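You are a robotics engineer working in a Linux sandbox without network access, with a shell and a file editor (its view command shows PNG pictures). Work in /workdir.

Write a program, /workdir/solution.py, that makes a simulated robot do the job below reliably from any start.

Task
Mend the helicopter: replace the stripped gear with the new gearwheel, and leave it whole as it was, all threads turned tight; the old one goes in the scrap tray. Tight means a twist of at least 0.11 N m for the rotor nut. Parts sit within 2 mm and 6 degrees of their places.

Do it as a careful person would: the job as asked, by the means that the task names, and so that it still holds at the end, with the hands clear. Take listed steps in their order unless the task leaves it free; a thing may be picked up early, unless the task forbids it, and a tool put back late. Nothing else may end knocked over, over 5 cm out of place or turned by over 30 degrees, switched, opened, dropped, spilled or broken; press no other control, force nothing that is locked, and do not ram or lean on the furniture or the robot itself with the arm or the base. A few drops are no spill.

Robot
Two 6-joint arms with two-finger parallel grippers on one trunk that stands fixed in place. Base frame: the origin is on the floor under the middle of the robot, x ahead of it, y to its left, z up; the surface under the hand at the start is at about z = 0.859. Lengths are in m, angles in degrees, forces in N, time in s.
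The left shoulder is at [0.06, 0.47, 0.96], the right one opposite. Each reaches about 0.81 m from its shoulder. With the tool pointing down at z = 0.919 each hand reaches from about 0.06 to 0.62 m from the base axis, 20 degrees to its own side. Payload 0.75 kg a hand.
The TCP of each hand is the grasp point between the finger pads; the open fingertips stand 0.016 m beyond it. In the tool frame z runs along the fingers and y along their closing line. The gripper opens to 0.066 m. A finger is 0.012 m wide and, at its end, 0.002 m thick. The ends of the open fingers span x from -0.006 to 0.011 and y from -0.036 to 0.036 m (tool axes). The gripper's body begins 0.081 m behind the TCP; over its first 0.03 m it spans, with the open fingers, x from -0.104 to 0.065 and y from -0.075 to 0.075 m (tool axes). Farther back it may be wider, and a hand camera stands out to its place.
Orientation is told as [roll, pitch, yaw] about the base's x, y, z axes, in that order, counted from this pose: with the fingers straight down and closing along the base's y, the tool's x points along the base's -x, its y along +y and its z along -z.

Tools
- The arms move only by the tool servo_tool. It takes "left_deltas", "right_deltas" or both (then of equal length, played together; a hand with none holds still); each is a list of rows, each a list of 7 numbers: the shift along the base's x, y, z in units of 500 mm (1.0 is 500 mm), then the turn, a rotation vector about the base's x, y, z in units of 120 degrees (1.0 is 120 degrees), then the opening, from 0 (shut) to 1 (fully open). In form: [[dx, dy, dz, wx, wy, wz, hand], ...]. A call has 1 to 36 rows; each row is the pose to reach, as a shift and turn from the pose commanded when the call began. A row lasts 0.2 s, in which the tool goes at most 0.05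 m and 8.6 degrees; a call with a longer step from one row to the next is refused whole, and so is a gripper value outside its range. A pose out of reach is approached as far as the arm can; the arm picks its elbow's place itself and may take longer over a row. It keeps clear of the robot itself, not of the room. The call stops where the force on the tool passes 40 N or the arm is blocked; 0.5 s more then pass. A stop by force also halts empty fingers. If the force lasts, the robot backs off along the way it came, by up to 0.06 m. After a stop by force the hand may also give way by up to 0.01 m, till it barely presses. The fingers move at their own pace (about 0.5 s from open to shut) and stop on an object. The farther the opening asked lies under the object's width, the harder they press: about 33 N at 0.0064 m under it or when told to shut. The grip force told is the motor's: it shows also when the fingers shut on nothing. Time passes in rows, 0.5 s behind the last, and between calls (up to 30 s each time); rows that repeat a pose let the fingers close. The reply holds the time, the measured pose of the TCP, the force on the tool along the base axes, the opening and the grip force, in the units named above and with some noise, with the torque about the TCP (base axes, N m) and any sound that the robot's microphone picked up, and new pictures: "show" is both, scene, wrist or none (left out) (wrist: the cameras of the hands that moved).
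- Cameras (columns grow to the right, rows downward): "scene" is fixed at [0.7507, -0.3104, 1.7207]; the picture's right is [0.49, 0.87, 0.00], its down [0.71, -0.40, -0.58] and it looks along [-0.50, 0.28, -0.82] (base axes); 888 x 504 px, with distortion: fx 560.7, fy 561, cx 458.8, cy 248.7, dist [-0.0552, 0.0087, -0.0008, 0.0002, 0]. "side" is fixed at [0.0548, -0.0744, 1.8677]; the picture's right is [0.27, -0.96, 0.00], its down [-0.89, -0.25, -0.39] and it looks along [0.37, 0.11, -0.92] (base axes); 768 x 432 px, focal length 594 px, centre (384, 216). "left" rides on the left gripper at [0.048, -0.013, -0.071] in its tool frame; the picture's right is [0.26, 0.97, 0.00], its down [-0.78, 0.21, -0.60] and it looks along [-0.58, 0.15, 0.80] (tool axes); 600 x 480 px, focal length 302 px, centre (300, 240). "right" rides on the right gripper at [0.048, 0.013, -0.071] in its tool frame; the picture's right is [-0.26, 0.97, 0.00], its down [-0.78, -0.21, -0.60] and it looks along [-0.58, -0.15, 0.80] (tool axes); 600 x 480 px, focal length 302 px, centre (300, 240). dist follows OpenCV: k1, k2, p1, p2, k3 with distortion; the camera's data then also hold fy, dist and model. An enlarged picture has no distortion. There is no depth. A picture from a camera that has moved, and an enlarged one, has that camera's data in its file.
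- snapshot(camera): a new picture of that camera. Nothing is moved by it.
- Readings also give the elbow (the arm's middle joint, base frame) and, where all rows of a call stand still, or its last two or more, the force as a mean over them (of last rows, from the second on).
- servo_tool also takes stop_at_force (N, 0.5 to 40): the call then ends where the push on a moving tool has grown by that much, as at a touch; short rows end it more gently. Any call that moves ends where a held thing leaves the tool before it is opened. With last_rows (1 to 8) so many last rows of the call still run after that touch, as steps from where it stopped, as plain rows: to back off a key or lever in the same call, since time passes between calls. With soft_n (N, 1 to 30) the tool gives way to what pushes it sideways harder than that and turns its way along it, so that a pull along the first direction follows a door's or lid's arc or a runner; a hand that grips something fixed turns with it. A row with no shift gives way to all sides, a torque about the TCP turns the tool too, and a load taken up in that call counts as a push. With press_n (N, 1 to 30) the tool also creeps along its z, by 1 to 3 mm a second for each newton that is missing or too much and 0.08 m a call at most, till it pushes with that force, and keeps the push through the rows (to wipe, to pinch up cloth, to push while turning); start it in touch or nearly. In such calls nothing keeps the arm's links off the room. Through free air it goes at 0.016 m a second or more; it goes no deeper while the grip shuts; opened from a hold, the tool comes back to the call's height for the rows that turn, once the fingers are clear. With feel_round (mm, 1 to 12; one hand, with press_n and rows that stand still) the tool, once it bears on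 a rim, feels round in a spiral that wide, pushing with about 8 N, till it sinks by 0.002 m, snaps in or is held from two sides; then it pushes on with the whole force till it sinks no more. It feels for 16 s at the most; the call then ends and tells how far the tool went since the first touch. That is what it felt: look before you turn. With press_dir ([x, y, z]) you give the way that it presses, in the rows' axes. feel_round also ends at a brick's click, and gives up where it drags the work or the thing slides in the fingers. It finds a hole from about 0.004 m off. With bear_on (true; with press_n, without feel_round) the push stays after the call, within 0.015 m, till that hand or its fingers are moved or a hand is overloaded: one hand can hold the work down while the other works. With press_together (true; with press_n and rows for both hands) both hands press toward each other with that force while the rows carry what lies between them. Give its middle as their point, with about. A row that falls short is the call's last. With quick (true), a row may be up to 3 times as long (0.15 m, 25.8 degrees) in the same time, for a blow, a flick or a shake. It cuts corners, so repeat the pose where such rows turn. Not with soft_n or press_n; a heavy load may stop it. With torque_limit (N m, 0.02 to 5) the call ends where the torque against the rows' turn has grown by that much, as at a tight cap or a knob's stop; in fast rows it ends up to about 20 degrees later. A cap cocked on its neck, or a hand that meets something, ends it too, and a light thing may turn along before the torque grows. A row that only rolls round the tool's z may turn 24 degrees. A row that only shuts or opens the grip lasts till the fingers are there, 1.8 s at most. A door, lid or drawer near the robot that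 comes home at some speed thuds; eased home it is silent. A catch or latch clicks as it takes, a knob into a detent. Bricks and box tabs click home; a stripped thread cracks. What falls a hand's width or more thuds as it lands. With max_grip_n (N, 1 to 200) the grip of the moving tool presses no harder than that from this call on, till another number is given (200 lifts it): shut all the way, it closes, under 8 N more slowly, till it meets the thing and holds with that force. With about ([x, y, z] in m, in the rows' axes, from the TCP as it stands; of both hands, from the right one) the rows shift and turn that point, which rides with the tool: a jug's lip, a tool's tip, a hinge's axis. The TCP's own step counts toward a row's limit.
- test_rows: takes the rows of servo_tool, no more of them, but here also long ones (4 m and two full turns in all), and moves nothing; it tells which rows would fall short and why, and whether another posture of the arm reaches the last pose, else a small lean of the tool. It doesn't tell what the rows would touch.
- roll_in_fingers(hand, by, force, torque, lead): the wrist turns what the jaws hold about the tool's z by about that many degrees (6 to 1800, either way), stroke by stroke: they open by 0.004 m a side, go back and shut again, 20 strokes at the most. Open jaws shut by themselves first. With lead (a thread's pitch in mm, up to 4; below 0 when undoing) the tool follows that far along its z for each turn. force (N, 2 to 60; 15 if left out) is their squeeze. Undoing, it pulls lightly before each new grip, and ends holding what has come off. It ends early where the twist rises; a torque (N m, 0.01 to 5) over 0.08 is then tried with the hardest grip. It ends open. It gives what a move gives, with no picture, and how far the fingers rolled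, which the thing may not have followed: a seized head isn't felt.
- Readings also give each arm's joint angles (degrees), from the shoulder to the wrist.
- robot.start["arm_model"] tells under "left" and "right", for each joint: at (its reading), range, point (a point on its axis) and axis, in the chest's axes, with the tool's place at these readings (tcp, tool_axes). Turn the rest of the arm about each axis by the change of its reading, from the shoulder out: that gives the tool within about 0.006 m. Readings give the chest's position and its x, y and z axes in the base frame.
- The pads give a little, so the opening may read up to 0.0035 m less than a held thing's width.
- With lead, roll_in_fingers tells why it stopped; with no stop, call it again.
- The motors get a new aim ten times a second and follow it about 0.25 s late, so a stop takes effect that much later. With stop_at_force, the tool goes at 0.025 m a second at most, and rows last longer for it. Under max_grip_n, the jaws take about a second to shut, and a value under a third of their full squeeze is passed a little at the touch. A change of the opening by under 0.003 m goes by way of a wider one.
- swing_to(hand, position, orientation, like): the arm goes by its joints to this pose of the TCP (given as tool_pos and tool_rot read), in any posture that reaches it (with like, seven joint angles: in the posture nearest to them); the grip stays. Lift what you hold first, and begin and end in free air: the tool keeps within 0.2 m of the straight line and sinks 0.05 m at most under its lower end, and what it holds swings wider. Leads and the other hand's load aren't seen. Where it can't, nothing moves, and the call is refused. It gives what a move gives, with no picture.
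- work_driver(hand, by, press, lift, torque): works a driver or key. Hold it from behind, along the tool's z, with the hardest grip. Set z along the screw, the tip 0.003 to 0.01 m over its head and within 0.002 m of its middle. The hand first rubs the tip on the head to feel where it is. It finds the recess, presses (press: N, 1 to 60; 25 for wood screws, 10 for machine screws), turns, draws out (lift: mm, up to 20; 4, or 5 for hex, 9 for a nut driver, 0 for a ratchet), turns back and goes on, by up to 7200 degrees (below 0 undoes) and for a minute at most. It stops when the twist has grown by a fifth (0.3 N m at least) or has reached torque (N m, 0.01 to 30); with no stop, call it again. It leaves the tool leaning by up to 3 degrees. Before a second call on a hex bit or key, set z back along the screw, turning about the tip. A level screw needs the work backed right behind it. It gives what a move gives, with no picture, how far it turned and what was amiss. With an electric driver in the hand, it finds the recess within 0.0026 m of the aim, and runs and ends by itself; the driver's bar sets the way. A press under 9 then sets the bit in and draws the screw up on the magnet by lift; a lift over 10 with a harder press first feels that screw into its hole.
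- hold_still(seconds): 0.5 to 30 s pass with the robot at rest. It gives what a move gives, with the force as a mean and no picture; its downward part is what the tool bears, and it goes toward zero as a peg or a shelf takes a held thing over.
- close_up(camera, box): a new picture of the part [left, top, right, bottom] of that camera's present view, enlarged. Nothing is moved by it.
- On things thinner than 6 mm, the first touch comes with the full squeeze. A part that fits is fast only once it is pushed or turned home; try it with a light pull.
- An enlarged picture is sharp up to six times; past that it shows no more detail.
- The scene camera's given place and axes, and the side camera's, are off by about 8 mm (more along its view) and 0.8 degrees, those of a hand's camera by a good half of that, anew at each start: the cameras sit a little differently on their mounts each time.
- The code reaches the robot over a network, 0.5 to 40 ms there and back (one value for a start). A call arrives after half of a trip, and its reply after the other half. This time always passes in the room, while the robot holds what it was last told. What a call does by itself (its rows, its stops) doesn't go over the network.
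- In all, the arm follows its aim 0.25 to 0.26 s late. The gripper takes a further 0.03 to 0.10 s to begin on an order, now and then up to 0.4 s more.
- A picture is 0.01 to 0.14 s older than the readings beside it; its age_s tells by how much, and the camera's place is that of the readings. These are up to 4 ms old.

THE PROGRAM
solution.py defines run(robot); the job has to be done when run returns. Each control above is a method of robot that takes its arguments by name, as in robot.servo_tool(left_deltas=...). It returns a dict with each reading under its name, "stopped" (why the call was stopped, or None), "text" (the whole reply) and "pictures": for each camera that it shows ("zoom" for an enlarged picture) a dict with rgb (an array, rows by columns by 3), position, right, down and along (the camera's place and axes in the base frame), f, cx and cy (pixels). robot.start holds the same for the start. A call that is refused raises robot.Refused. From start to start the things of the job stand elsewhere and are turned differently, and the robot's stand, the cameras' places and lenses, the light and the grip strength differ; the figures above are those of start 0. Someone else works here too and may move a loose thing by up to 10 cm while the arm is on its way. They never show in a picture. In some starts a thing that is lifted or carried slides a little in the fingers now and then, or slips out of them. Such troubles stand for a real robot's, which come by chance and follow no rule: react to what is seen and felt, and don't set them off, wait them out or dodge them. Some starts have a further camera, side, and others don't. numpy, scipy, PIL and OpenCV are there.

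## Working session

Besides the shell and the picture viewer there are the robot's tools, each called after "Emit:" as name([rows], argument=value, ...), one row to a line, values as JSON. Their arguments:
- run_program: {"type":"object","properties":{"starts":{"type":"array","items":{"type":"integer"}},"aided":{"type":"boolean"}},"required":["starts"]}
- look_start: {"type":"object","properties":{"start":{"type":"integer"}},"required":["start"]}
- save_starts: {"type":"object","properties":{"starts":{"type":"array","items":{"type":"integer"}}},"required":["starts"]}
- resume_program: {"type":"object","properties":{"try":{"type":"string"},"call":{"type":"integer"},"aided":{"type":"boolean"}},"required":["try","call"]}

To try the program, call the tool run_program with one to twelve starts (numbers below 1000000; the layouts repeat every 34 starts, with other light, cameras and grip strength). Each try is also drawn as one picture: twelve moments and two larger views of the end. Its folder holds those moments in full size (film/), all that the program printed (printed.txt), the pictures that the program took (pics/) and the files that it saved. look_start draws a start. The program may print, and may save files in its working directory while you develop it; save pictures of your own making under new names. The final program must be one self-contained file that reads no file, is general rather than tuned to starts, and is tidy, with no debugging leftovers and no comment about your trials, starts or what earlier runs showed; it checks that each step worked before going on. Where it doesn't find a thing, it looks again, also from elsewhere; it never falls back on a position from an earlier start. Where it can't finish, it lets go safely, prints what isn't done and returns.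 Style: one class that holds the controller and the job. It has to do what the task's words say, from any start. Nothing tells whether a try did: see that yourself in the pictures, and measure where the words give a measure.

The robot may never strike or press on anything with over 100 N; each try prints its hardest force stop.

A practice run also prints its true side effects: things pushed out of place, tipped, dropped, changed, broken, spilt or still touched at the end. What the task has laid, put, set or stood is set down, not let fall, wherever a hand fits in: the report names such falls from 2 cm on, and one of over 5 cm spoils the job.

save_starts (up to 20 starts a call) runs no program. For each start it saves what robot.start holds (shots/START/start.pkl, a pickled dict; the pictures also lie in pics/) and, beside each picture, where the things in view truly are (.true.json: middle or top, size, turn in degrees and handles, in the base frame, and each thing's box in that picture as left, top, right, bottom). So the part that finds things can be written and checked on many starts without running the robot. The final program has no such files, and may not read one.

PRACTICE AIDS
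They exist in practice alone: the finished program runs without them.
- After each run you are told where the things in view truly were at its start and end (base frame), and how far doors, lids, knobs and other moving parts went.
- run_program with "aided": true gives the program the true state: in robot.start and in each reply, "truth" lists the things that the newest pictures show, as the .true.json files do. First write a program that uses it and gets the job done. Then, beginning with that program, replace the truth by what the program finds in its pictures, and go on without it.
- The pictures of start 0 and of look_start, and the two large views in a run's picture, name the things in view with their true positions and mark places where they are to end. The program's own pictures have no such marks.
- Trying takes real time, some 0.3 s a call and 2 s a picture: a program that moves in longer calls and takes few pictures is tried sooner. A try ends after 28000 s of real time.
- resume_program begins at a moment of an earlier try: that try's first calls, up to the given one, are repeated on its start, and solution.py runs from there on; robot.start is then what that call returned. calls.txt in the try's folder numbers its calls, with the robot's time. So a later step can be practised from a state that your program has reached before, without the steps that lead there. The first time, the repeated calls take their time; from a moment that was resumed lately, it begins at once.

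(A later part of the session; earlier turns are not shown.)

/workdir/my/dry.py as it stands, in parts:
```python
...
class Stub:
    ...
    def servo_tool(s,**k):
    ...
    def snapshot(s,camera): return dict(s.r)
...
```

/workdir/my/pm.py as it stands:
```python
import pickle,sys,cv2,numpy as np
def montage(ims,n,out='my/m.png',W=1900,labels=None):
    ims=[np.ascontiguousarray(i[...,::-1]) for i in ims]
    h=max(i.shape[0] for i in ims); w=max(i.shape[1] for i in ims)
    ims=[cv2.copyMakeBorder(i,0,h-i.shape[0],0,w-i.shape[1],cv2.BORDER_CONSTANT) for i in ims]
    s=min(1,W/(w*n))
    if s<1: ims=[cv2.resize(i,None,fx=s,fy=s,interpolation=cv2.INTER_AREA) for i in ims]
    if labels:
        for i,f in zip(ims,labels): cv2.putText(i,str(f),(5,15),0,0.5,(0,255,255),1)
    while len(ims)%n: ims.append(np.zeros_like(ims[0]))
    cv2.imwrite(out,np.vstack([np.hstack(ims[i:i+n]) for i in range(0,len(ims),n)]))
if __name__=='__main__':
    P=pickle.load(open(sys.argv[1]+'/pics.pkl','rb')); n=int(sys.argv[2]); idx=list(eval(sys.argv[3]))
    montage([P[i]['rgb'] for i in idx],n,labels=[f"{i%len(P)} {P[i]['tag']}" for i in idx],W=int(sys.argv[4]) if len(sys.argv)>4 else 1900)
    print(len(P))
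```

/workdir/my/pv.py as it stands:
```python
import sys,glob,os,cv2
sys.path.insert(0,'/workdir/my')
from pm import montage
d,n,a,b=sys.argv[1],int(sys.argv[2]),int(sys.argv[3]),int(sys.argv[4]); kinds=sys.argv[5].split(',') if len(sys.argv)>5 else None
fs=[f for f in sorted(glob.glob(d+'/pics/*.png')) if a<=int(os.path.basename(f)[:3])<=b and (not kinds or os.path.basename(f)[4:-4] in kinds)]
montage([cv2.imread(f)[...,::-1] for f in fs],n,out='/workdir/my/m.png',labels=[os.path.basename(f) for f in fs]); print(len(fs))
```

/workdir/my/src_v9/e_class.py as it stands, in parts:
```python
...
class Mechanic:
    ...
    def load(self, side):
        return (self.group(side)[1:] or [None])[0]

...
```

View /workdir/my/m.png

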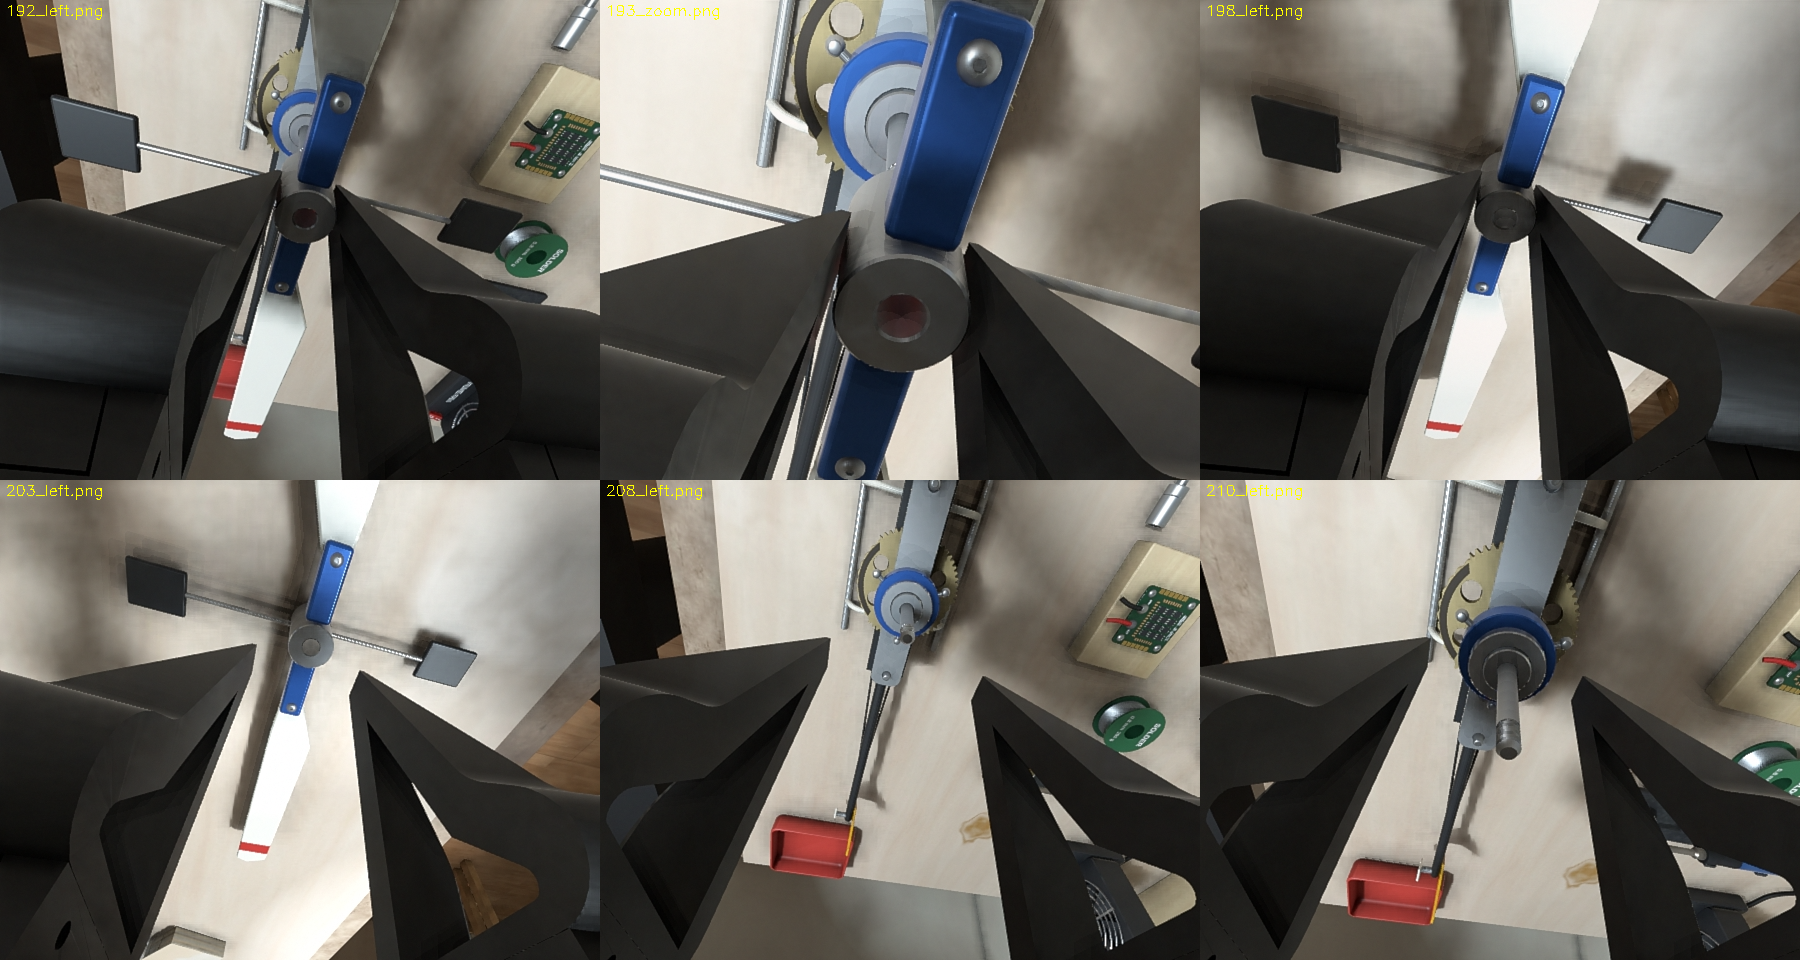

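```bash
cd /workdir; sed -n 176,192p runs/051_start287/calls.txt | paste - - - ; cd my; python3 pv.py ../runs/051_start287 3 217 236; for f in ../runs/051_start287/pics/2{1,2,3}*_left.json; do python3 -c "
import json,sys; d=json.load(open('$f')); print('$f'[-14:], d.get('position'))"; done
```

```text
176 292.9 s snapshot	177 296.5 s servo_tool	178 297.6 s servo_tool
179 299.2 s servo_tool	180 301.1 s servo_tool	181 304.7 s servo_tool
182 306.0 s servo_tool	183 306.0 s snapshot	184 306.3 s close_up
185 308.5 s servo_tool	186 310.0 s hold_still	187 311.5 s servo_tool
188 312.8 s servo_tool	189 313.6 s swing_to	190 316.7 s servo_tool
191 318.4 s servo_tool	192 318.5 s snapshot	
6
/210_left.json [0.433, 0.2685, 1.0575]
/218_left.json [0.4348, 0.2702, 1.1049]
/227_left.json [0.38, 0.2753, 1.1556]
/230_left.json [0.4538, 0.3864, 1.1532]
/233_left.json [0.3538, 0.1587, 1.1569]
/237_left.json [0.4894, 0.417, 1.1557]
/239_left.json [0.4924, 0.5404, 1.1542]
```

View /workdir/my/m.png

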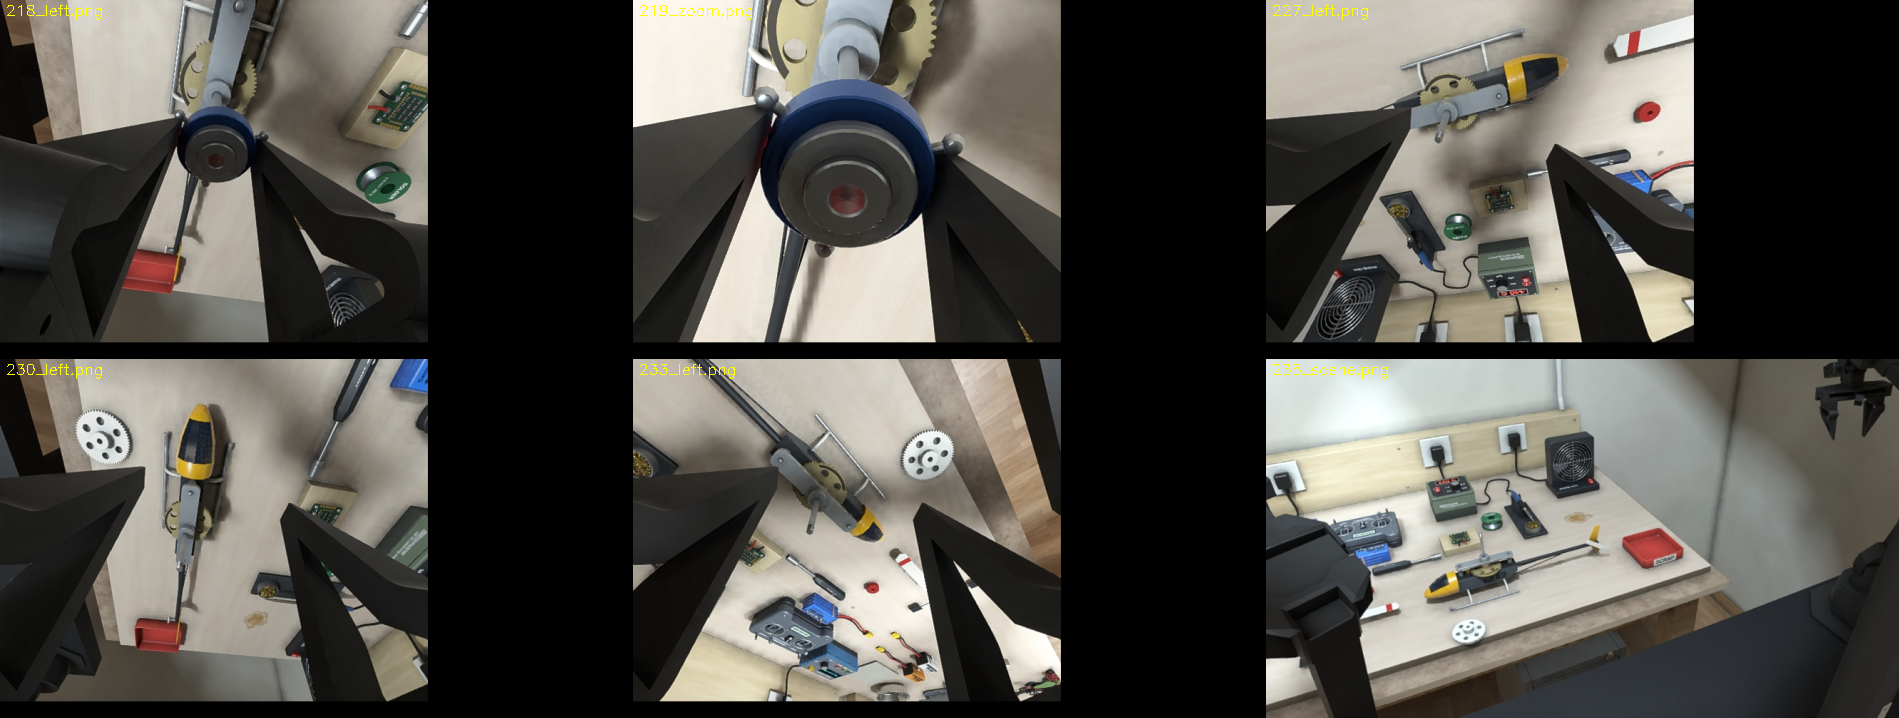

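```bash
cd /workdir; ls runs/051_start294/pics | grep png | awk -F_ '$1>380' | tr '\n' ' '
```

```text
383_left.png 384_zoom.png 392_left.png 394_left.png 397_left.png 399_left.png 411_left.png 412_zoom.png 414_left.png 415_zoom.png 422_left.png 439_left.png 440_zoom.png 446_left.png 463_left.png 464_zoom.png 476_left.png 493_left.png 494_zoom.png 503_left.png 519_left.png 520_zoom.png 529_left.png 546_left.png 547_zoom.png 556_left.png 573_left.png 574_zoom.png 579_left.png 580_zoom.png 586_left.png 587_zoom.png 600_left.png 601_zoom.png 607_left.png 608_zoom.png 619_left.png 620_zoom.png 628_left.png 629_zoom.png 634_left.png 635_zoom.png 640_left.png 641_zoom.png 647_left.png 648_zoom.png 653_left.png 654_zoom.png 662_left.png 663_zoom.png 669_left.png 670_zoom.png 675_left.png 676_zoom.png 683_left.png 684_zoom.png 689_left.png 690_zoom.png 699_left.png 700_zoom.png 707_left.png 708_zoom.png 715_left.png 732_left.png 733_zoom.png 739_left.png 
```

View /workdir/runs/051_start294/film.png

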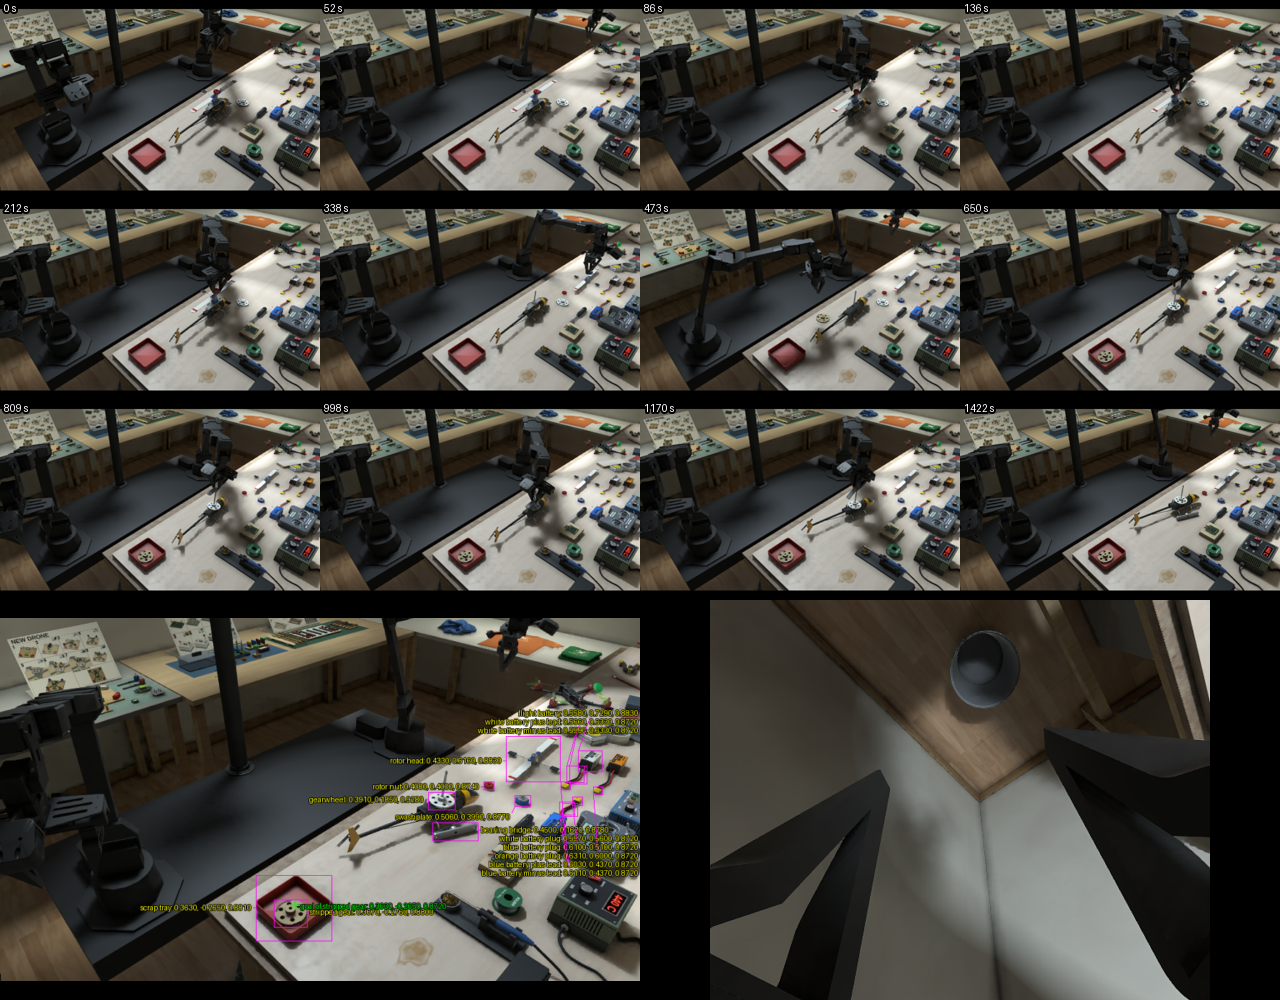

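```bash
cd /workdir/my; python3 pv.py ../runs/051_start294 4 392 494
```

```text
17
```

View /workdir/my/m.png

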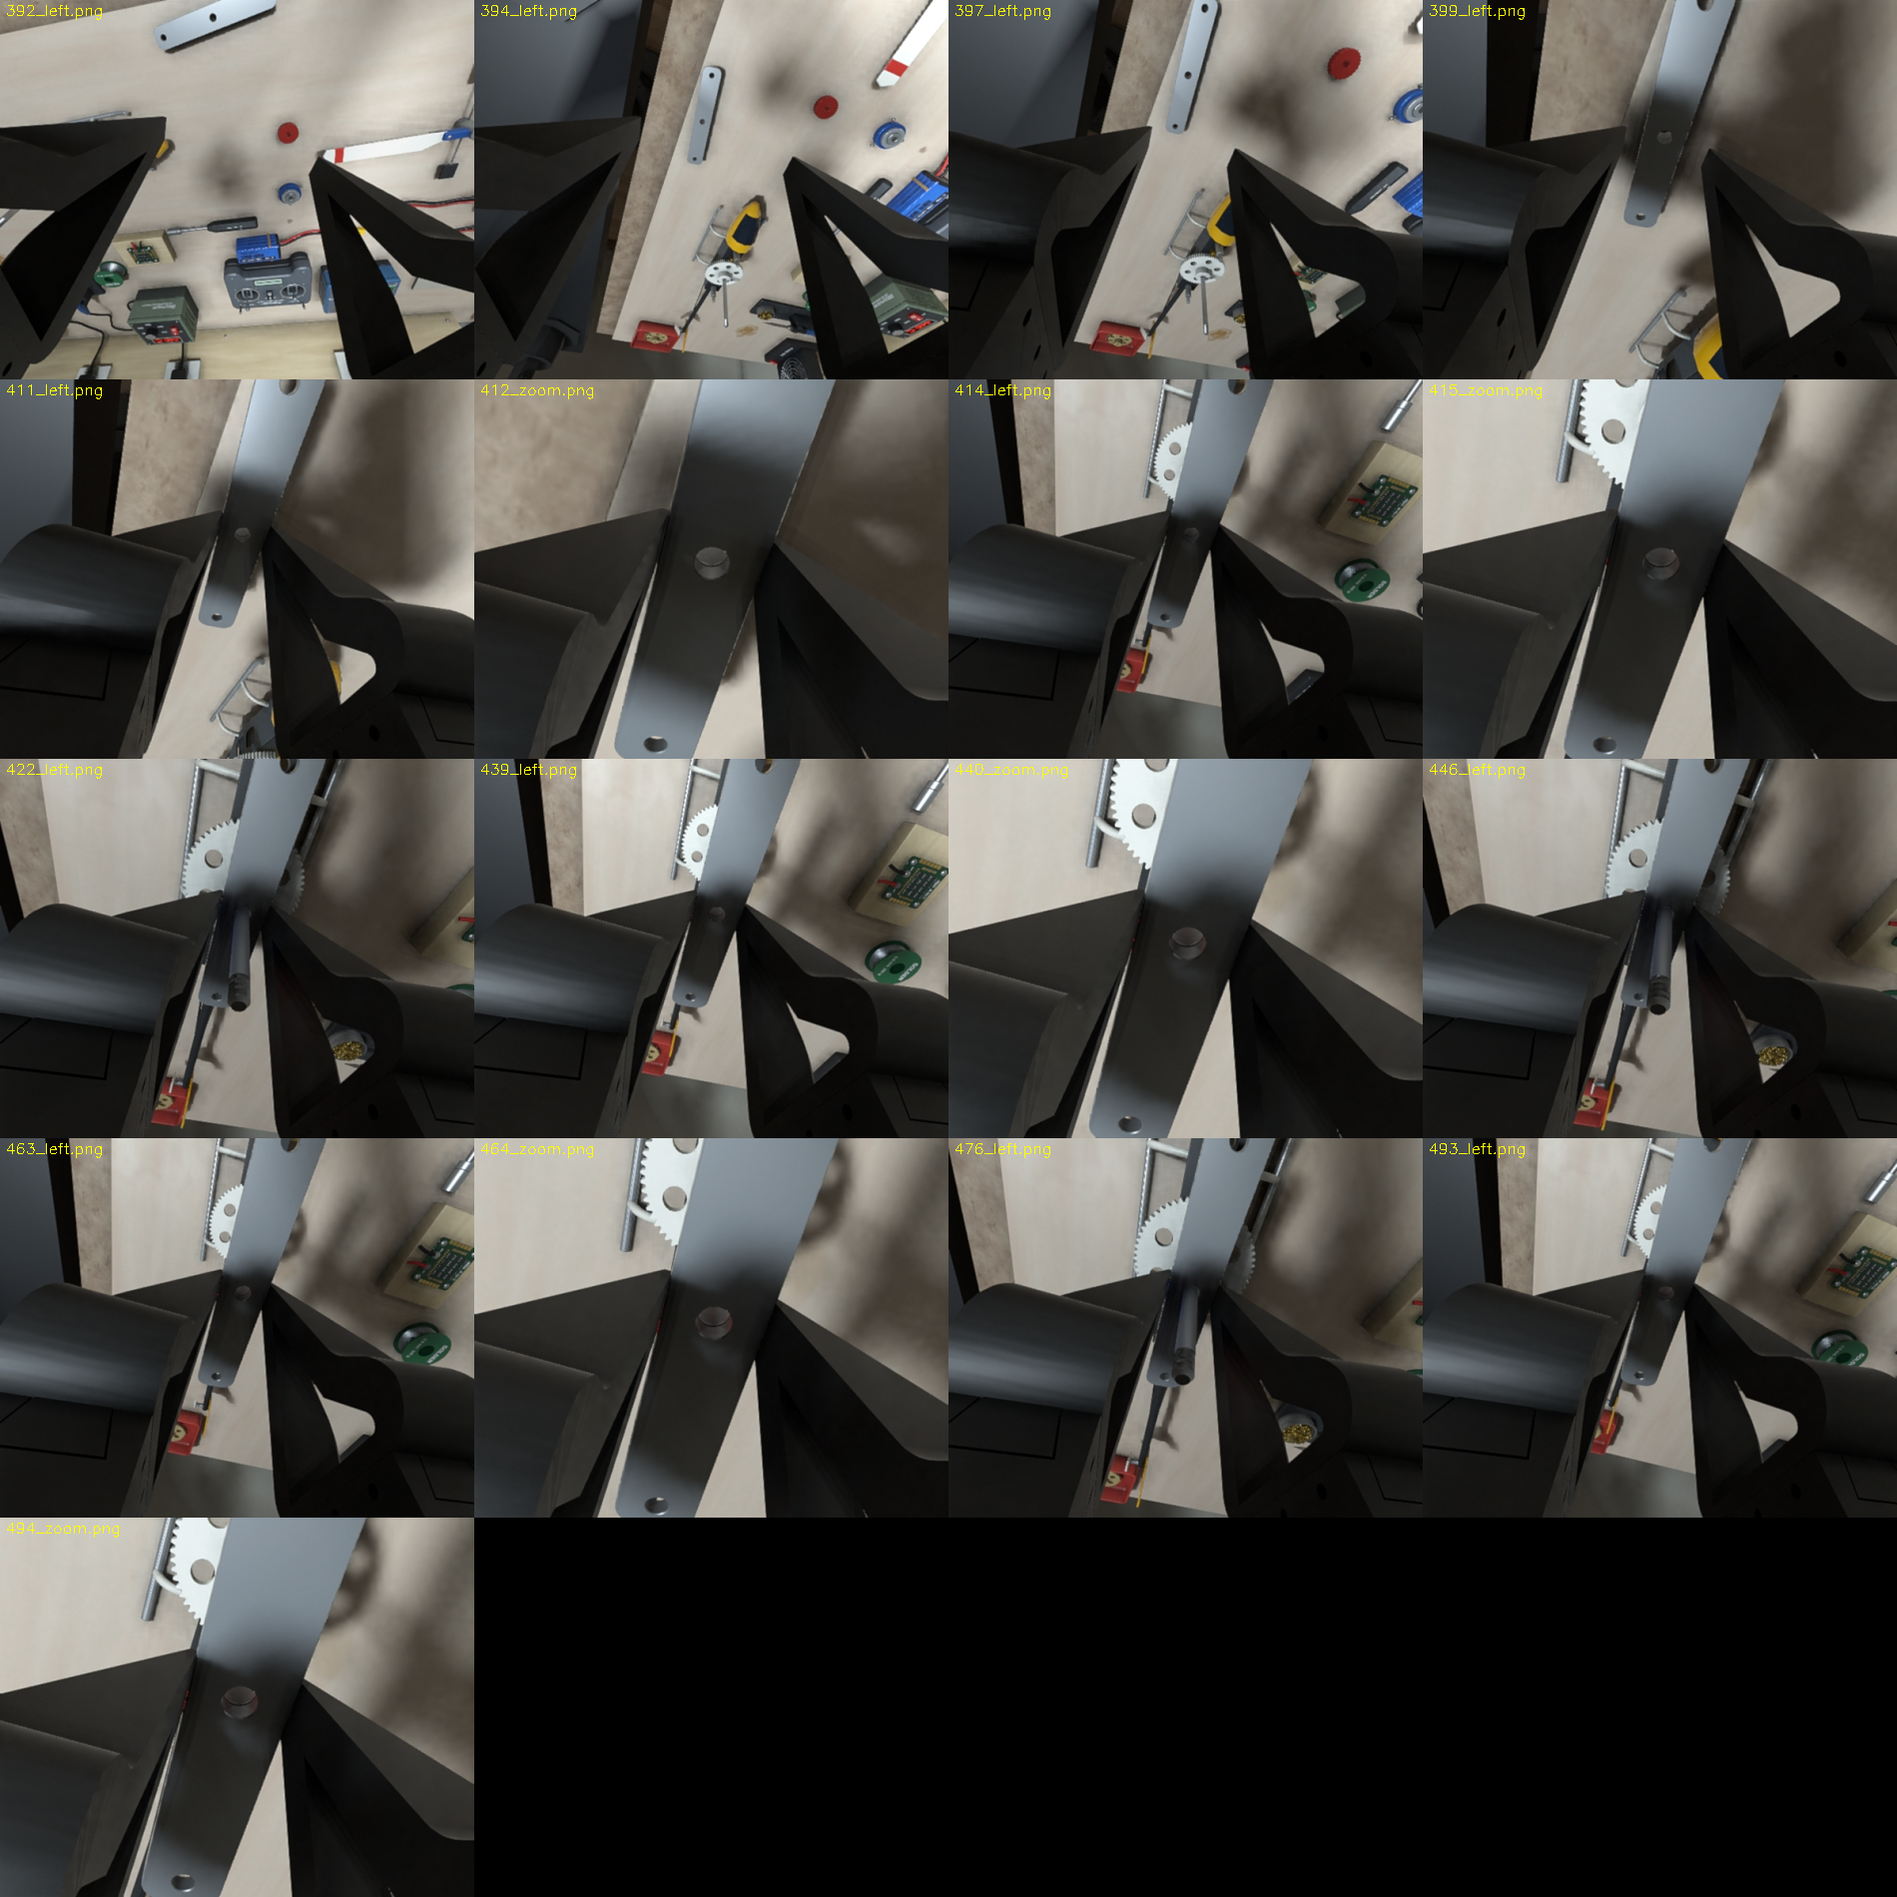

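```bash
cd /workdir; for f in runs/0{2[5-9],[3-5]?}_*/printed.txt; do if grep -q "slipped" $f; then echo "$(dirname $f | cut -c6-) :: $(grep -o "the [a-z ]* slipped" $f | sed 's/the //;s/ slipped//' | tr '\n' ',') :: $(grep -c 'Trying' $f) :: $(grep 'Stopped\|mended' $f | cut -c1-60)"; fi; done; ls -d runs/0{2[5-9],[3-5]?}_* | wc -l; grep -h SLIP runs/*/printed.txt | cut -c1-150
```

```text
027_start204 :: swashplate, :: 2 :: The helicopter is mended.
027_start205 :: nut, :: 1 :: Stopped: the nut does not take the thread. Not done: start t
027_start208 :: bridge, :: 1 :: Stopped: the bridge is out of reach. Not done: mount the bri
028_start205 :: old gear,bridge,swashplate, :: 3 :: The helicopter is mended.
028_start208 :: nut, :: 1 :: The helicopter is mended.
029_start9 :: nut, :: 10 :: Stopped: it went wrong again and again. Not done: flip; star
030_start9 :: nut, :: 1 :: The helicopter is mended.
031_start221 :: new gear, :: 1 :: The helicopter is mended.
031_start224 :: old gear, :: 1 :: The helicopter is mended.
034_start214 :: swashplate, :: 12 :: Stopped: it went wrong again and again. Not done: aside; sho
036_start214 :: swashplate, :: 3 :: The helicopter is mended.
037_start227 :: rotor head, :: 2 :: The helicopter is mended.
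037_start228 :: swashplate, :: 1 :: The helicopter is mended.
037_start229 :: bridge,new gear, :: 2 :: The helicopter is mended.
038_start241 :: old gear, :: 2 :: The helicopter is mended.
038_start246 :: swashplate, :: 1 :: The helicopter is mended.
038_start248 :: bridge, :: 1 :: The helicopter is mended.
040_start251 :: nut, :: 2 :: The helicopter is mended.
040_start253 :: swashplate, :: 1 :: The helicopter is mended.
041_start262 :: old gear, :: 4 :: Stopped: the old gear is nowhere to be seen. Not done: put t
041_start263 :: nut, :: 2 :: The helicopter is mended.
041_start265 :: old gear, :: 1 :: The helicopter is mended.
041_start266 :: old gear, :: 1 :: The helicopter is mended.
041_start267 :: new gear, :: 7 :: The helicopter is mended.
041_start269 :: swashplate, :: 1 :: The helicopter is mended.
042_start255 :: old gear, :: 2 :: Stopped: there is no free place for the old gear. Not done: 
045_start275 :: old gear, :: 1 :: The helicopter is mended.
045_start278 :: swashplate,swashplate, :: 11 :: Stopped: it went wrong again and again. Not done: mount the 
048_start275 :: swashplate, :: 3 :: The helicopter is mended.
049_start278 :: rotor head, :: 3 :: The helicopter is mended.
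051_start287 :: swashplate, :: 1 :: Stopped: the swashplate is nowhere to be seen. Not done: lay
051_start290 :: new gear, :: 2 :: The helicopter is mended.
051_start294 :: bridge,bridge, :: 10 :: Stopped: it went wrong again and again. Not done: mount the 
144
197 SLIP swashplate g 8.1 height 30 on mast [-92.  89.] moved (tool x,y) [ 71. -23.] ([0.278, 0.179, 0.859], 0)
400 SLIP swashplate g 8.4 height 31 on mast [-61. 191.] moved (tool x,y) [ 2. -5.] ([0.363, 0.311, 0.877], 0)
418 SLIP swashplate g 4.8 height 167 on mast [-63. 192.] moved (tool x,y) [  1. -17.] ([0.349, 0.31, 0.877], 0)
145 SLIP nut g 6.6 height 165 on mast [ 23. 120.] moved (tool x,y) [63. -3.] ([0.495, 0.192, 0.875], 2)
281 SLIP old gear g 6.8 height 168 on mast [ -88. -113.] moved (tool x,y) [  9. -12.] ([0.314, -0.013, 0.876], 0)
374 SLIP bridge g 8.4 height 167 on mast [-85. 135.] moved (tool x,y) [  3. -39.] ([0.27, 0.251, 0.875], 0)
429 SLIP swashplate g 6.4 height 166 on mast [-15. 185.] moved (tool x,y) [  3. -18.] ([0.361, 0.302, 0.877], 0)
422 SLIP nut g 7.0 height 32 on mast [ 60. 252.] moved (tool x,y) [ 4. -4.] ([0.508, 0.514, 0.874], 0)
151 SLIP nut g 7.3 height 169 on mast [ 61. 156.] moved (tool x,y) [ 62. -70.] ([0.416, 0.142, 0.88], 90)
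155 SLIP nut g 7.5 height 12 on mast [ 11. 479.] moved (tool x,y) [-3. -3.] ([0.395, 0.55, 0.874], 0)
300 SLIP new gear g 6.9 height 31 on mast [-30. 202.] moved (tool x,y) [5. 4.] ([0.419, 0.477, 0.876], 0)
283 SLIP old gear g 7.8 height 35 on mast [ -88. -122.] moved (tool x,y) [ 5. -7.] ([0.369, -0.009, 0.876], 0)
266 SLIP swashplate g 7.2 height 152 on mast [128. 283.] moved (tool x,y) [ 1. 23.] ([0.582, 0.406, 0.877], 0)
171 SLIP rotor head g 27.1 height 148 on mast [-1.  2.] moved (tool x,y) [-6. -8.] ([0.443, 0.125, 0.985], 0)
207 SLIP swashplate g 22.1 height 148 on mast [1. 0.] moved (tool x,y) [-5. -5.] ([0.446, 0.122, 0.961], 0)
219 SLIP bridge g 21.3 height 149 on mast [ 0. -1.] moved (tool x,y) [7. 7.] ([0.445, 0.171, 0.945], 0)
322 SLIP new gear g 5.8 height 168 on mast [-69. 236.] moved (tool x,y) [20. 27.] ([0.351, 0.433, 0.876], 0)
233 SLIP old gear g 6.5 height 111 on mast [ -76. -277.] moved (tool x,y) [-3. -4.] ([0.363, -0.017, 0.876], 0)
305 SLIP swashplate g 8.2 height 147 on mast [118. 508.] moved (tool x,y) [-12.  -3.] ([0.506, 0.631, 0.877], 180)
166 SLIP rotor head g 22.0 height 145 on mast [ 0. -1.] moved (tool x,y) [-4. 10.] ([0.398, 0.221, 0.985], 0)
```

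```bash
cd /workdir/my; ls ../runs/051_start293/pics | grep png | tr '\n' ' ' | cut -c1-1500; grep -n hold_still ../runs/051_start293/calls.txt
```

```text
000_left.png 000_right.png 000_scene.png 000_side.png 003_scene.png 006_left.png 008_left.png 011_left.png 015_left.png 017_left.png 020_left.png 022_left.png 025_left.png 027_left.png 030_left.png 032_left.png 035_left.png 038_left.png 040_left.png 045_left.png 047_left.png 063_left.png 082_left.png 099_left.png 1004_left.png 1009_left.png 1014_left.png 1019_left.png 1024_left.png 1032_left.png 1041_left.png 1046_left.png 1051_left.png 1053_left.png 1055_left.png 1057_left.png 1064_left.png 1066_left.png 1067_left.png 1068_zoom.png 114_left.png 133_left.png 147_left.png 160_left.png 177_left.png 179_left.png 184_left.png 185_zoom.png 187_left.png 188_zoom.png 199_left.png 204_left.png 206_left.png 209_left.png 212_left.png 216_left.png 217_zoom.png 219_left.png 220_zoom.png 226_left.png 231_left.png 235_left.png 237_left.png 249_left.png 250_zoom.png 253_left.png 259_left.png 262_left.png 264_left.png 272_left.png 273_zoom.png 276_left.png 282_left.png 285_left.png 287_left.png 295_left.png 296_zoom.png 300_left.png 306_left.png 310_left.png 312_left.png 320_left.png 321_zoom.png 324_left.png 329_left.png 335_right.png 337_right.png 339_right.png 341_right.png 343_right.png 345_right.png 348_right.png 351_right.png 353_right.png 360_right.png 361_zoom.png 365_right.png 370_right.png 373_right.png 375_right.png 380_left.png 382_left.png 389_left.png 390_zoom.png 392_left.png 393_zoom.png 401_left.png 402_zoom.png 409_left.png 416_left.png 417_zoom.png 421_left.png 423_left.pn
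141:141 230.2 s hold_still
161:161 256.9 s hold_still
```

```bash
cd /workdir/my; sed -n 118,175p ../runs/051_start293/calls.txt | awk '{printf "%s:%s:%s  ",$1,$2,substr($4,1,4)}'; python3 - <<'E'
import cv2,sys
from pm import montage
fs='114_left 133_left 147_left 160_left 177_left 179_left 184_left 185_zoom 187_left 188_zoom 199_left 204_left'.split()
montage([cv2.imread('../runs/051_start293/pics/%s.png'%f)[...,::-1] for f in fs],4,out='m.png',labels=fs)
E
```

```text
118:195.5:serv  119:197.5:serv  120:197.5:snap  121:198.7:serv  122:200.3:serv  123:201.4:serv  124:204.1:serv  125:205.6:serv  126:207.6:serv  127:208.7:serv  128:210.0:serv  129:211.6:serv  130:213.1:serv  131:215.1:serv  132:215.1:snap  133:216.9:serv  134:218.9:serv  135:220.2:serv  136:222.3:serv  137:223.5:serv  138:225.0:serv  139:226.1:serv  140:228.7:serv  141:230.2:hold  142:231.7:serv  143:233.0:serv  144:234.9:serv  145:235.7:swin  146:240.0:serv  147:240.1:snap  148:242.3:serv  149:242.3:snap  150:246.2:serv  151:247.3:serv  152:248.8:serv  153:248.8:snap  154:249.0:clos  155:251.2:serv  156:251.2:snap  157:251.3:clos  158:252.9:serv  159:254.1:serv  160:255.4:serv  161:256.9:hold  162:258.5:serv  163:259.8:serv  164:261.7:serv  165:262.4:swin  166:265.6:serv  167:265.6:snap  168:271.0:serv  169:273.3:serv  170:274.9:serv  171:274.9:snap  172:281.1:serv  173:281.1:snap  174:283.5:serv  175:288.1:serv  
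```

View /workdir/my/m.png

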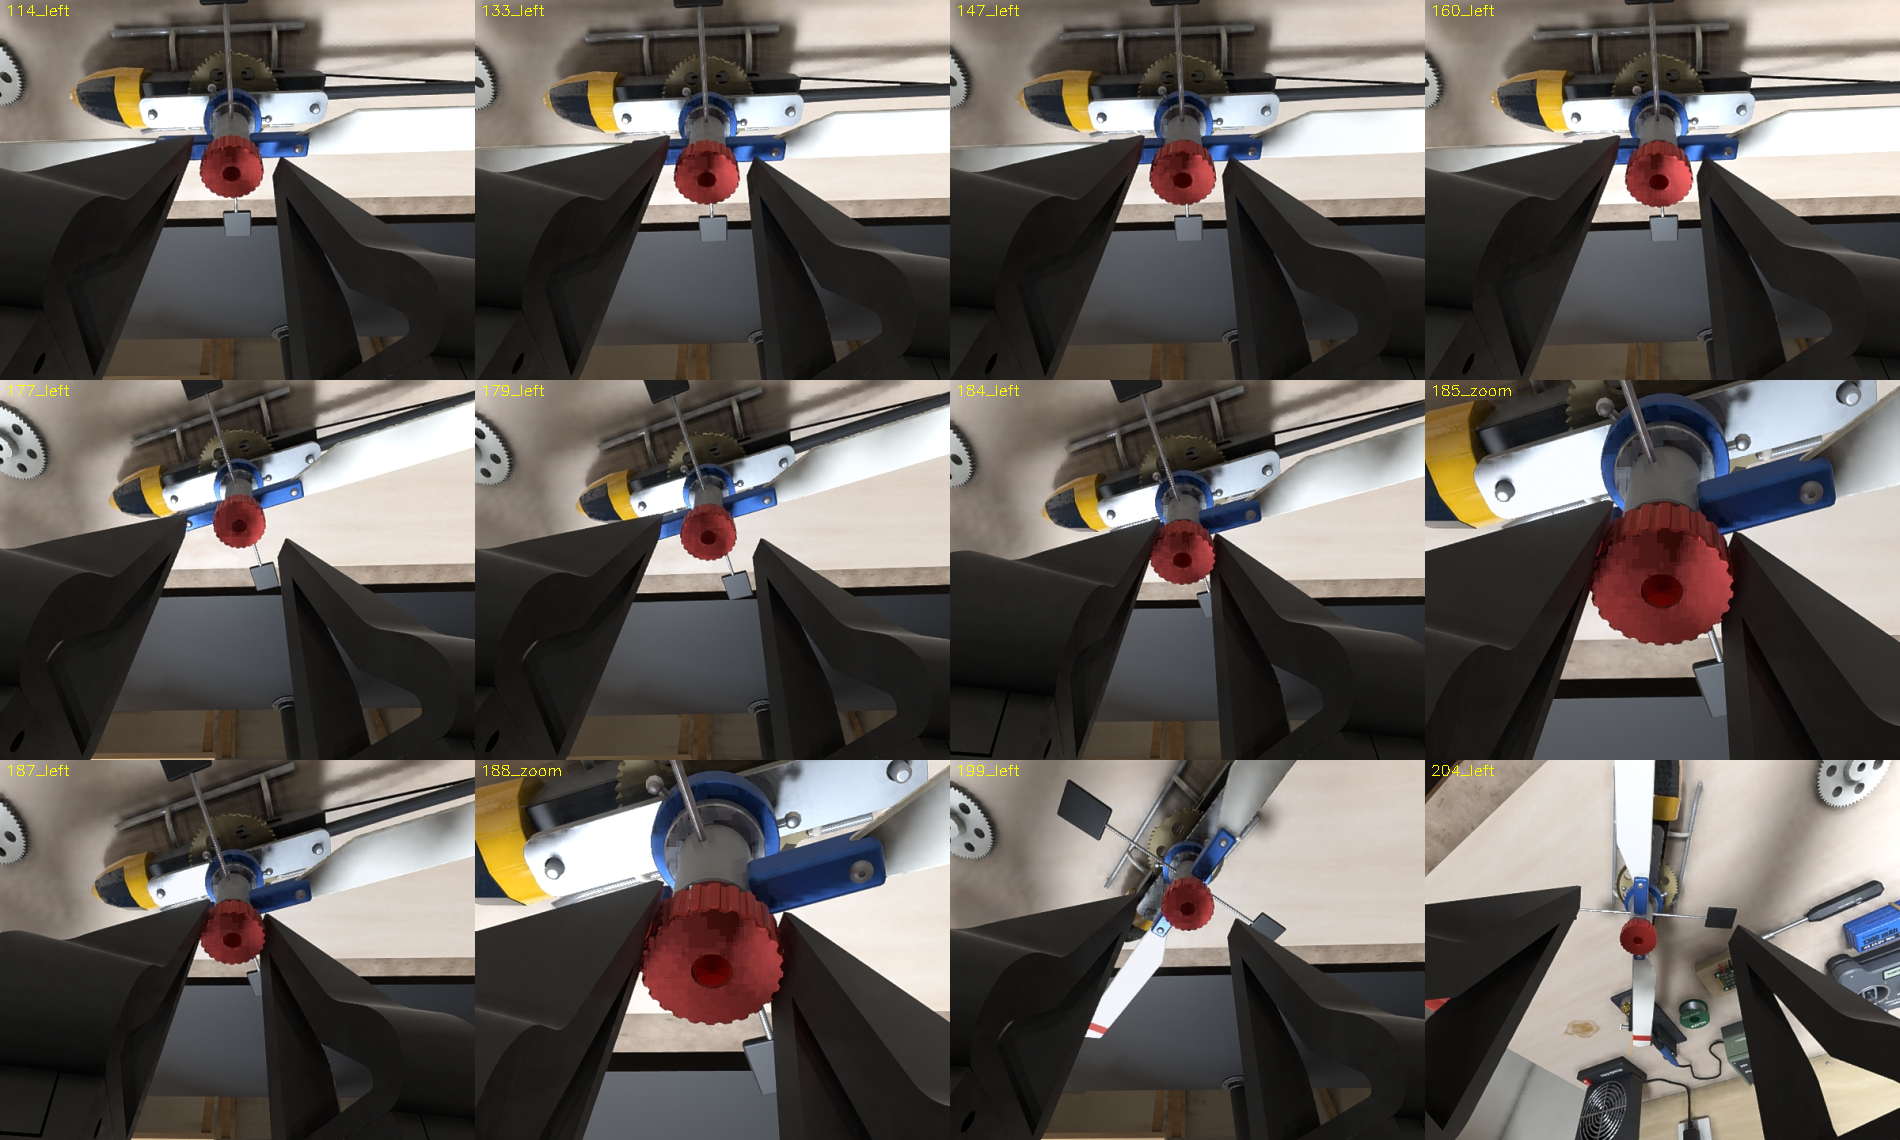

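```bash
cd /workdir; cat > solution.py <<'E'
import numpy as np
from scipy.spatial.transform import Rotation as R
def run(robot):
    r=robot.start
    z=R.from_euler('xyz',r['left_tool_rot'],degrees=True).as_matrix()[:,2]
    def tell(tag,r):
        t={x['name']:x for x in robot.snapshot(camera='left')['truth'] if 'centre' in x}
        n,h,g=t['rotor nut'],t.get('bearing bridge',{}),t.get('rotor head',{})
        print(tag,'nut',n['centre'],n['yaw'],n['tilt'],'bridge',h.get('centre'),h.get('yaw'),h.get('tilt'),'head',g.get('yaw'),'z',r['left_tool_pos'][2],'F',r['left_wrist_force'],'T',r['left_wrist_torque'],'w',r['left_width'])
    def go(deg,dz=0):
        return robot.servo_tool(left_deltas=[[0,0,dz/500,*(z*deg/120).tolist(),0]]*3)
    tell('start',r)
    for k in range(10): tell('roll %d'%(12*k+12),go(12))
    for k in range(4): tell('up',go(0,2))
    for k in range(4): tell('roll',go(10))
    for k in range(3): tell('up',go(0,3))
E
```

```text
(no output)
```

Emit:
resume_program(try="051_start293", call=139, aided=true)

```text
start 293: the program ran to its end; ended at 250 s after 43 calls; force stops 0; side effects: heli nut is still touched; picture: runs/052_start293/film.png
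truly, at the start (base frame, m): gearwheel middle [0.413, 0.334, 0.876], turned 126.0 degrees; bearing bridge middle [0.398, 0.12, 0.945], turned -90.0 degrees; swashplate middle [0.398, 0.12, 0.961], turned -90.0 degrees; rotor head middle [0.398, 0.12, 0.985], turned -90.0 degrees; rotor nut middle [0.398, 0.12, 1.006], turned -90.0 degrees; stripped gear middle [0.398, 0.12, 0.928], turned -90.0 degrees; scrap tray top [0.363, -0.265, 0.872], turned -90.0 degrees; model helicopter middle [0.398, 0.042, 0.938], turned -90.0 degrees; scrap tray middle [0.363, -0.265, 0.881], turned -90.0 degrees; brass wool ball middle [0.57, -0.04, 0.888], turned -90.0 degrees; nut driver middle [0.555, 0.27, 0.877], turned 180.0 degrees; speed controller board middle [0.59, 0.14, 0.882], turned -90.0 degrees; flight battery middle [0.615, 0.341, 0.883], turned 91.0 degrees
truly, at the end (base frame, m): gearwheel middle [0.413, 0.334, 0.876], turned 126.0 degrees; bearing bridge middle [0.395, 0.118, 0.945], turned -89.0 degrees; swashplate middle [0.395, 0.118, 0.961], turned -89.0 degrees; rotor head middle [0.395, 0.118, 0.985], turned -89.0 degrees; rotor nut middle [0.394, 0.118, 1.018], turned -13.0 degrees; stripped gear middle [0.395, 0.118, 0.928], turned -89.0 degrees; scrap tray top [0.363, -0.265, 0.872], turned -90.0 degrees; model helicopter middle [0.395, 0.04, 0.938], turned -89.0 degrees; speed controller board middle [0.59, 0.14, 0.882], turned -90.0 degrees; brass wool ball middle [0.57, -0.04, 0.888], turned -90.0 degrees; nut driver middle [0.555, 0.27, 0.877], turned 180.0 degrees; solder reel middle [0.65, 0.045, 0.88], turned -90.0 degrees; soldering iron stand middle [0.635, -0.04, 0.889], turned -90.0 degrees; flight battery middle [0.615, 0.341, 0.883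], turned 91.0 degrees; soldering iron middle [0.649, -0.04, 0.907], turned -90.0 degrees; temperature dial middle [0.761, 0.106, 0.948], turned to 0.0 degrees (shut 0.0, open 240.0)
truly, parts that move: pitch stick turns from 0 (shut) to 27 (open) degrees: -0 at the start, -0 to -0 on the way, -0 at the end; roll gimbal turns from 0 (shut) to 25 (open) degrees: 0 at the start, 0 to 0 on the way, 0 at the end; throttle stick turns from -27 (shut) to 27 (open) degrees: -27 at the start, -27 to -27 on the way, -27 at the end; stop button slides from 0 (shut) to 2 (open) mm: -0 at the start, -0 to -0 on the way, -0 at the end; yaw gimbal turns from 0 (shut) to 25 (open) degrees: 0 at the start, 0 to 0 on the way, 0 at the end; transmitter power switch turns from -12 (shut) to 12 (open) degrees: -12 at the start, -12 to -12 on the way, -12 at the end; temperature dial turns from 0 (shut) to 240 (open) degrees: 0 at the start, 0 to 0 on the way, 0 at the end
t [0.394, 0.118, 1.012] -111.0 0 bridge [0.394, 0.119, 0.945] -90.0 0 head -90.0 z 1.0212 F [3.5, -2.5, 13.1] T [0.06, 0.03, -0.13] w 0.0231
roll 72 nut [0.394, 0.118, 1.012] -100.0 0 bridge [0.394, 0.119, 0.945] -90.0 0 head -90.0 z 1.0212 F [0.5, 1.6, 12.0] T [0.1, -0.04, -0.14] w 0.0231
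roll 84 nut [0.394, 0.118, 1.012] -88.0 0 bridge [0.394, 0.118, 0.945] -90.0 0 head -90.0 z 1.021 F [-1.2, 1.8, 10.3] T [0.02, 0.01, -0.1] w 0.0231
roll 96 nut [0.394, 0.118, 1.012] -76.0 0 bridge [0.394, 0.118, 0.945] -90.0 0 head -89.0 z 1.021 F [-2.8, 3.6, 8.0] T [-0.06, -0.06, -0.1] w 0.0231
roll 108 nut [0.394, 0.118, 1.012] -64.0 0 bridge [0.394, 0.118, 0.945] -89.0 0 head -89.0 z 1.0212 F [1.4, -0.7, 11.2] T [0.14, 0.15, -0.09] w 0.0231
roll 120 nut [0.395, 0.117, 1.012] -52.0 0 bridge [0.395, 0.118, 0.945] -89.0 0 head -89.0 z 1.0212 F [0.5, 0.0, 11.3] T [-0.02, 0.11, -0.12] w 0.0229
up nut [0.395, 0.117, 1.012] -52.0 0 bridge [0.395, 0.118, 0.945] -89.0 0 head -89.0 z 1.0212 F [-0.7, 0.9, 9.2] T [-0.12, 0.06, -0.12] w 0.0229
up nut [0.395, 0.117, 1.012] -52.0 0 bridge [0.395, 0.118, 0.945] -89.0 0 head -89.0 z 1.0213 F [-3.2, 4.0, 4.0] T [0.06, -0.08, -0.04] w 0.0229
up nut [0.395, 0.117, 1.012] -52.0 0 bridge [0.395, 0.118, 0.945] -89.0 0 head -89.0 z 1.0213 F [-5.6, 7.5, 0.3] T [-0.12, -0.12, -0.06] w 0.0229
up nut [0.394, 0.118, 1.012] -52.0 0 bridge [0.395, 0.118, 0.945] -89.0 0 head -89.0 z 1.0213 F [-4.3, 5.0, -0.1] T [-0.1, -0.14, -0.01] w 0.0229
roll nut [0.394, 0.118, 1.013] -42.0 1 bridge [0.395, 0.118, 0.945] -89.0 0 head -89.0 z 1.0214 F [-5.1, 5.8, 0.1] T [-0.07, -0.01, -0.13] w 0.0229
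roll nut [0.395, 0.118, 1.013] -32.0 1 bridge [0.395, 0.118, 0.945] -89.0 0 head -89.0 z 1.0213 F [-5.8, 6.2, -0.2] T [-0.11, -0.11, -0.1] w 0.0229
roll nut [0.395, 0.118, 1.012] -22.0 1 bridge [0.395, 0.118, 0.945] -89.0 0 head -89.0 z 1.0211 F [-2.7, 3.1, 2.3] T [0.09, 0.0, -0.07] w 0.0229
roll nut [0.395, 0.117, 1.012] -13.0 1 bridge [0.395, 0.118, 0.945] -89.0 0 head -89.0 z 1.0213 F [-2.8, 3.4, 1.0] T [-0.05, -0.1, -0.11] w 0.0229
up nut [0.394, 0.118, 1.013] -13.0 1 bridge [0.395, 0.118, 0.945] -89.0 0 head -89.0 z 1.0211 F [-7.4, 7.8, -0.1] T [-0.1, -0.04, -0.07] w 0.0229
up nut [0.394, 0.118, 1.015] -13.0 1 bridge [0.395, 0.118, 0.945] -89.0 0 head -89.0 z 1.0242 F [-7.3, 8.5, -4.6] T [-0.09, -0.02, -0.07] w 0.0229
up nut [0.394, 0.118, 1.018] -13.0 1 bridge [0.395, 0.118, 0.945] -89.0 0 head -89.0 z 1.0269 F [-8.7, 9.0, -4.9] T [-0.09, -0.01, -0.08] w 0.0229
```

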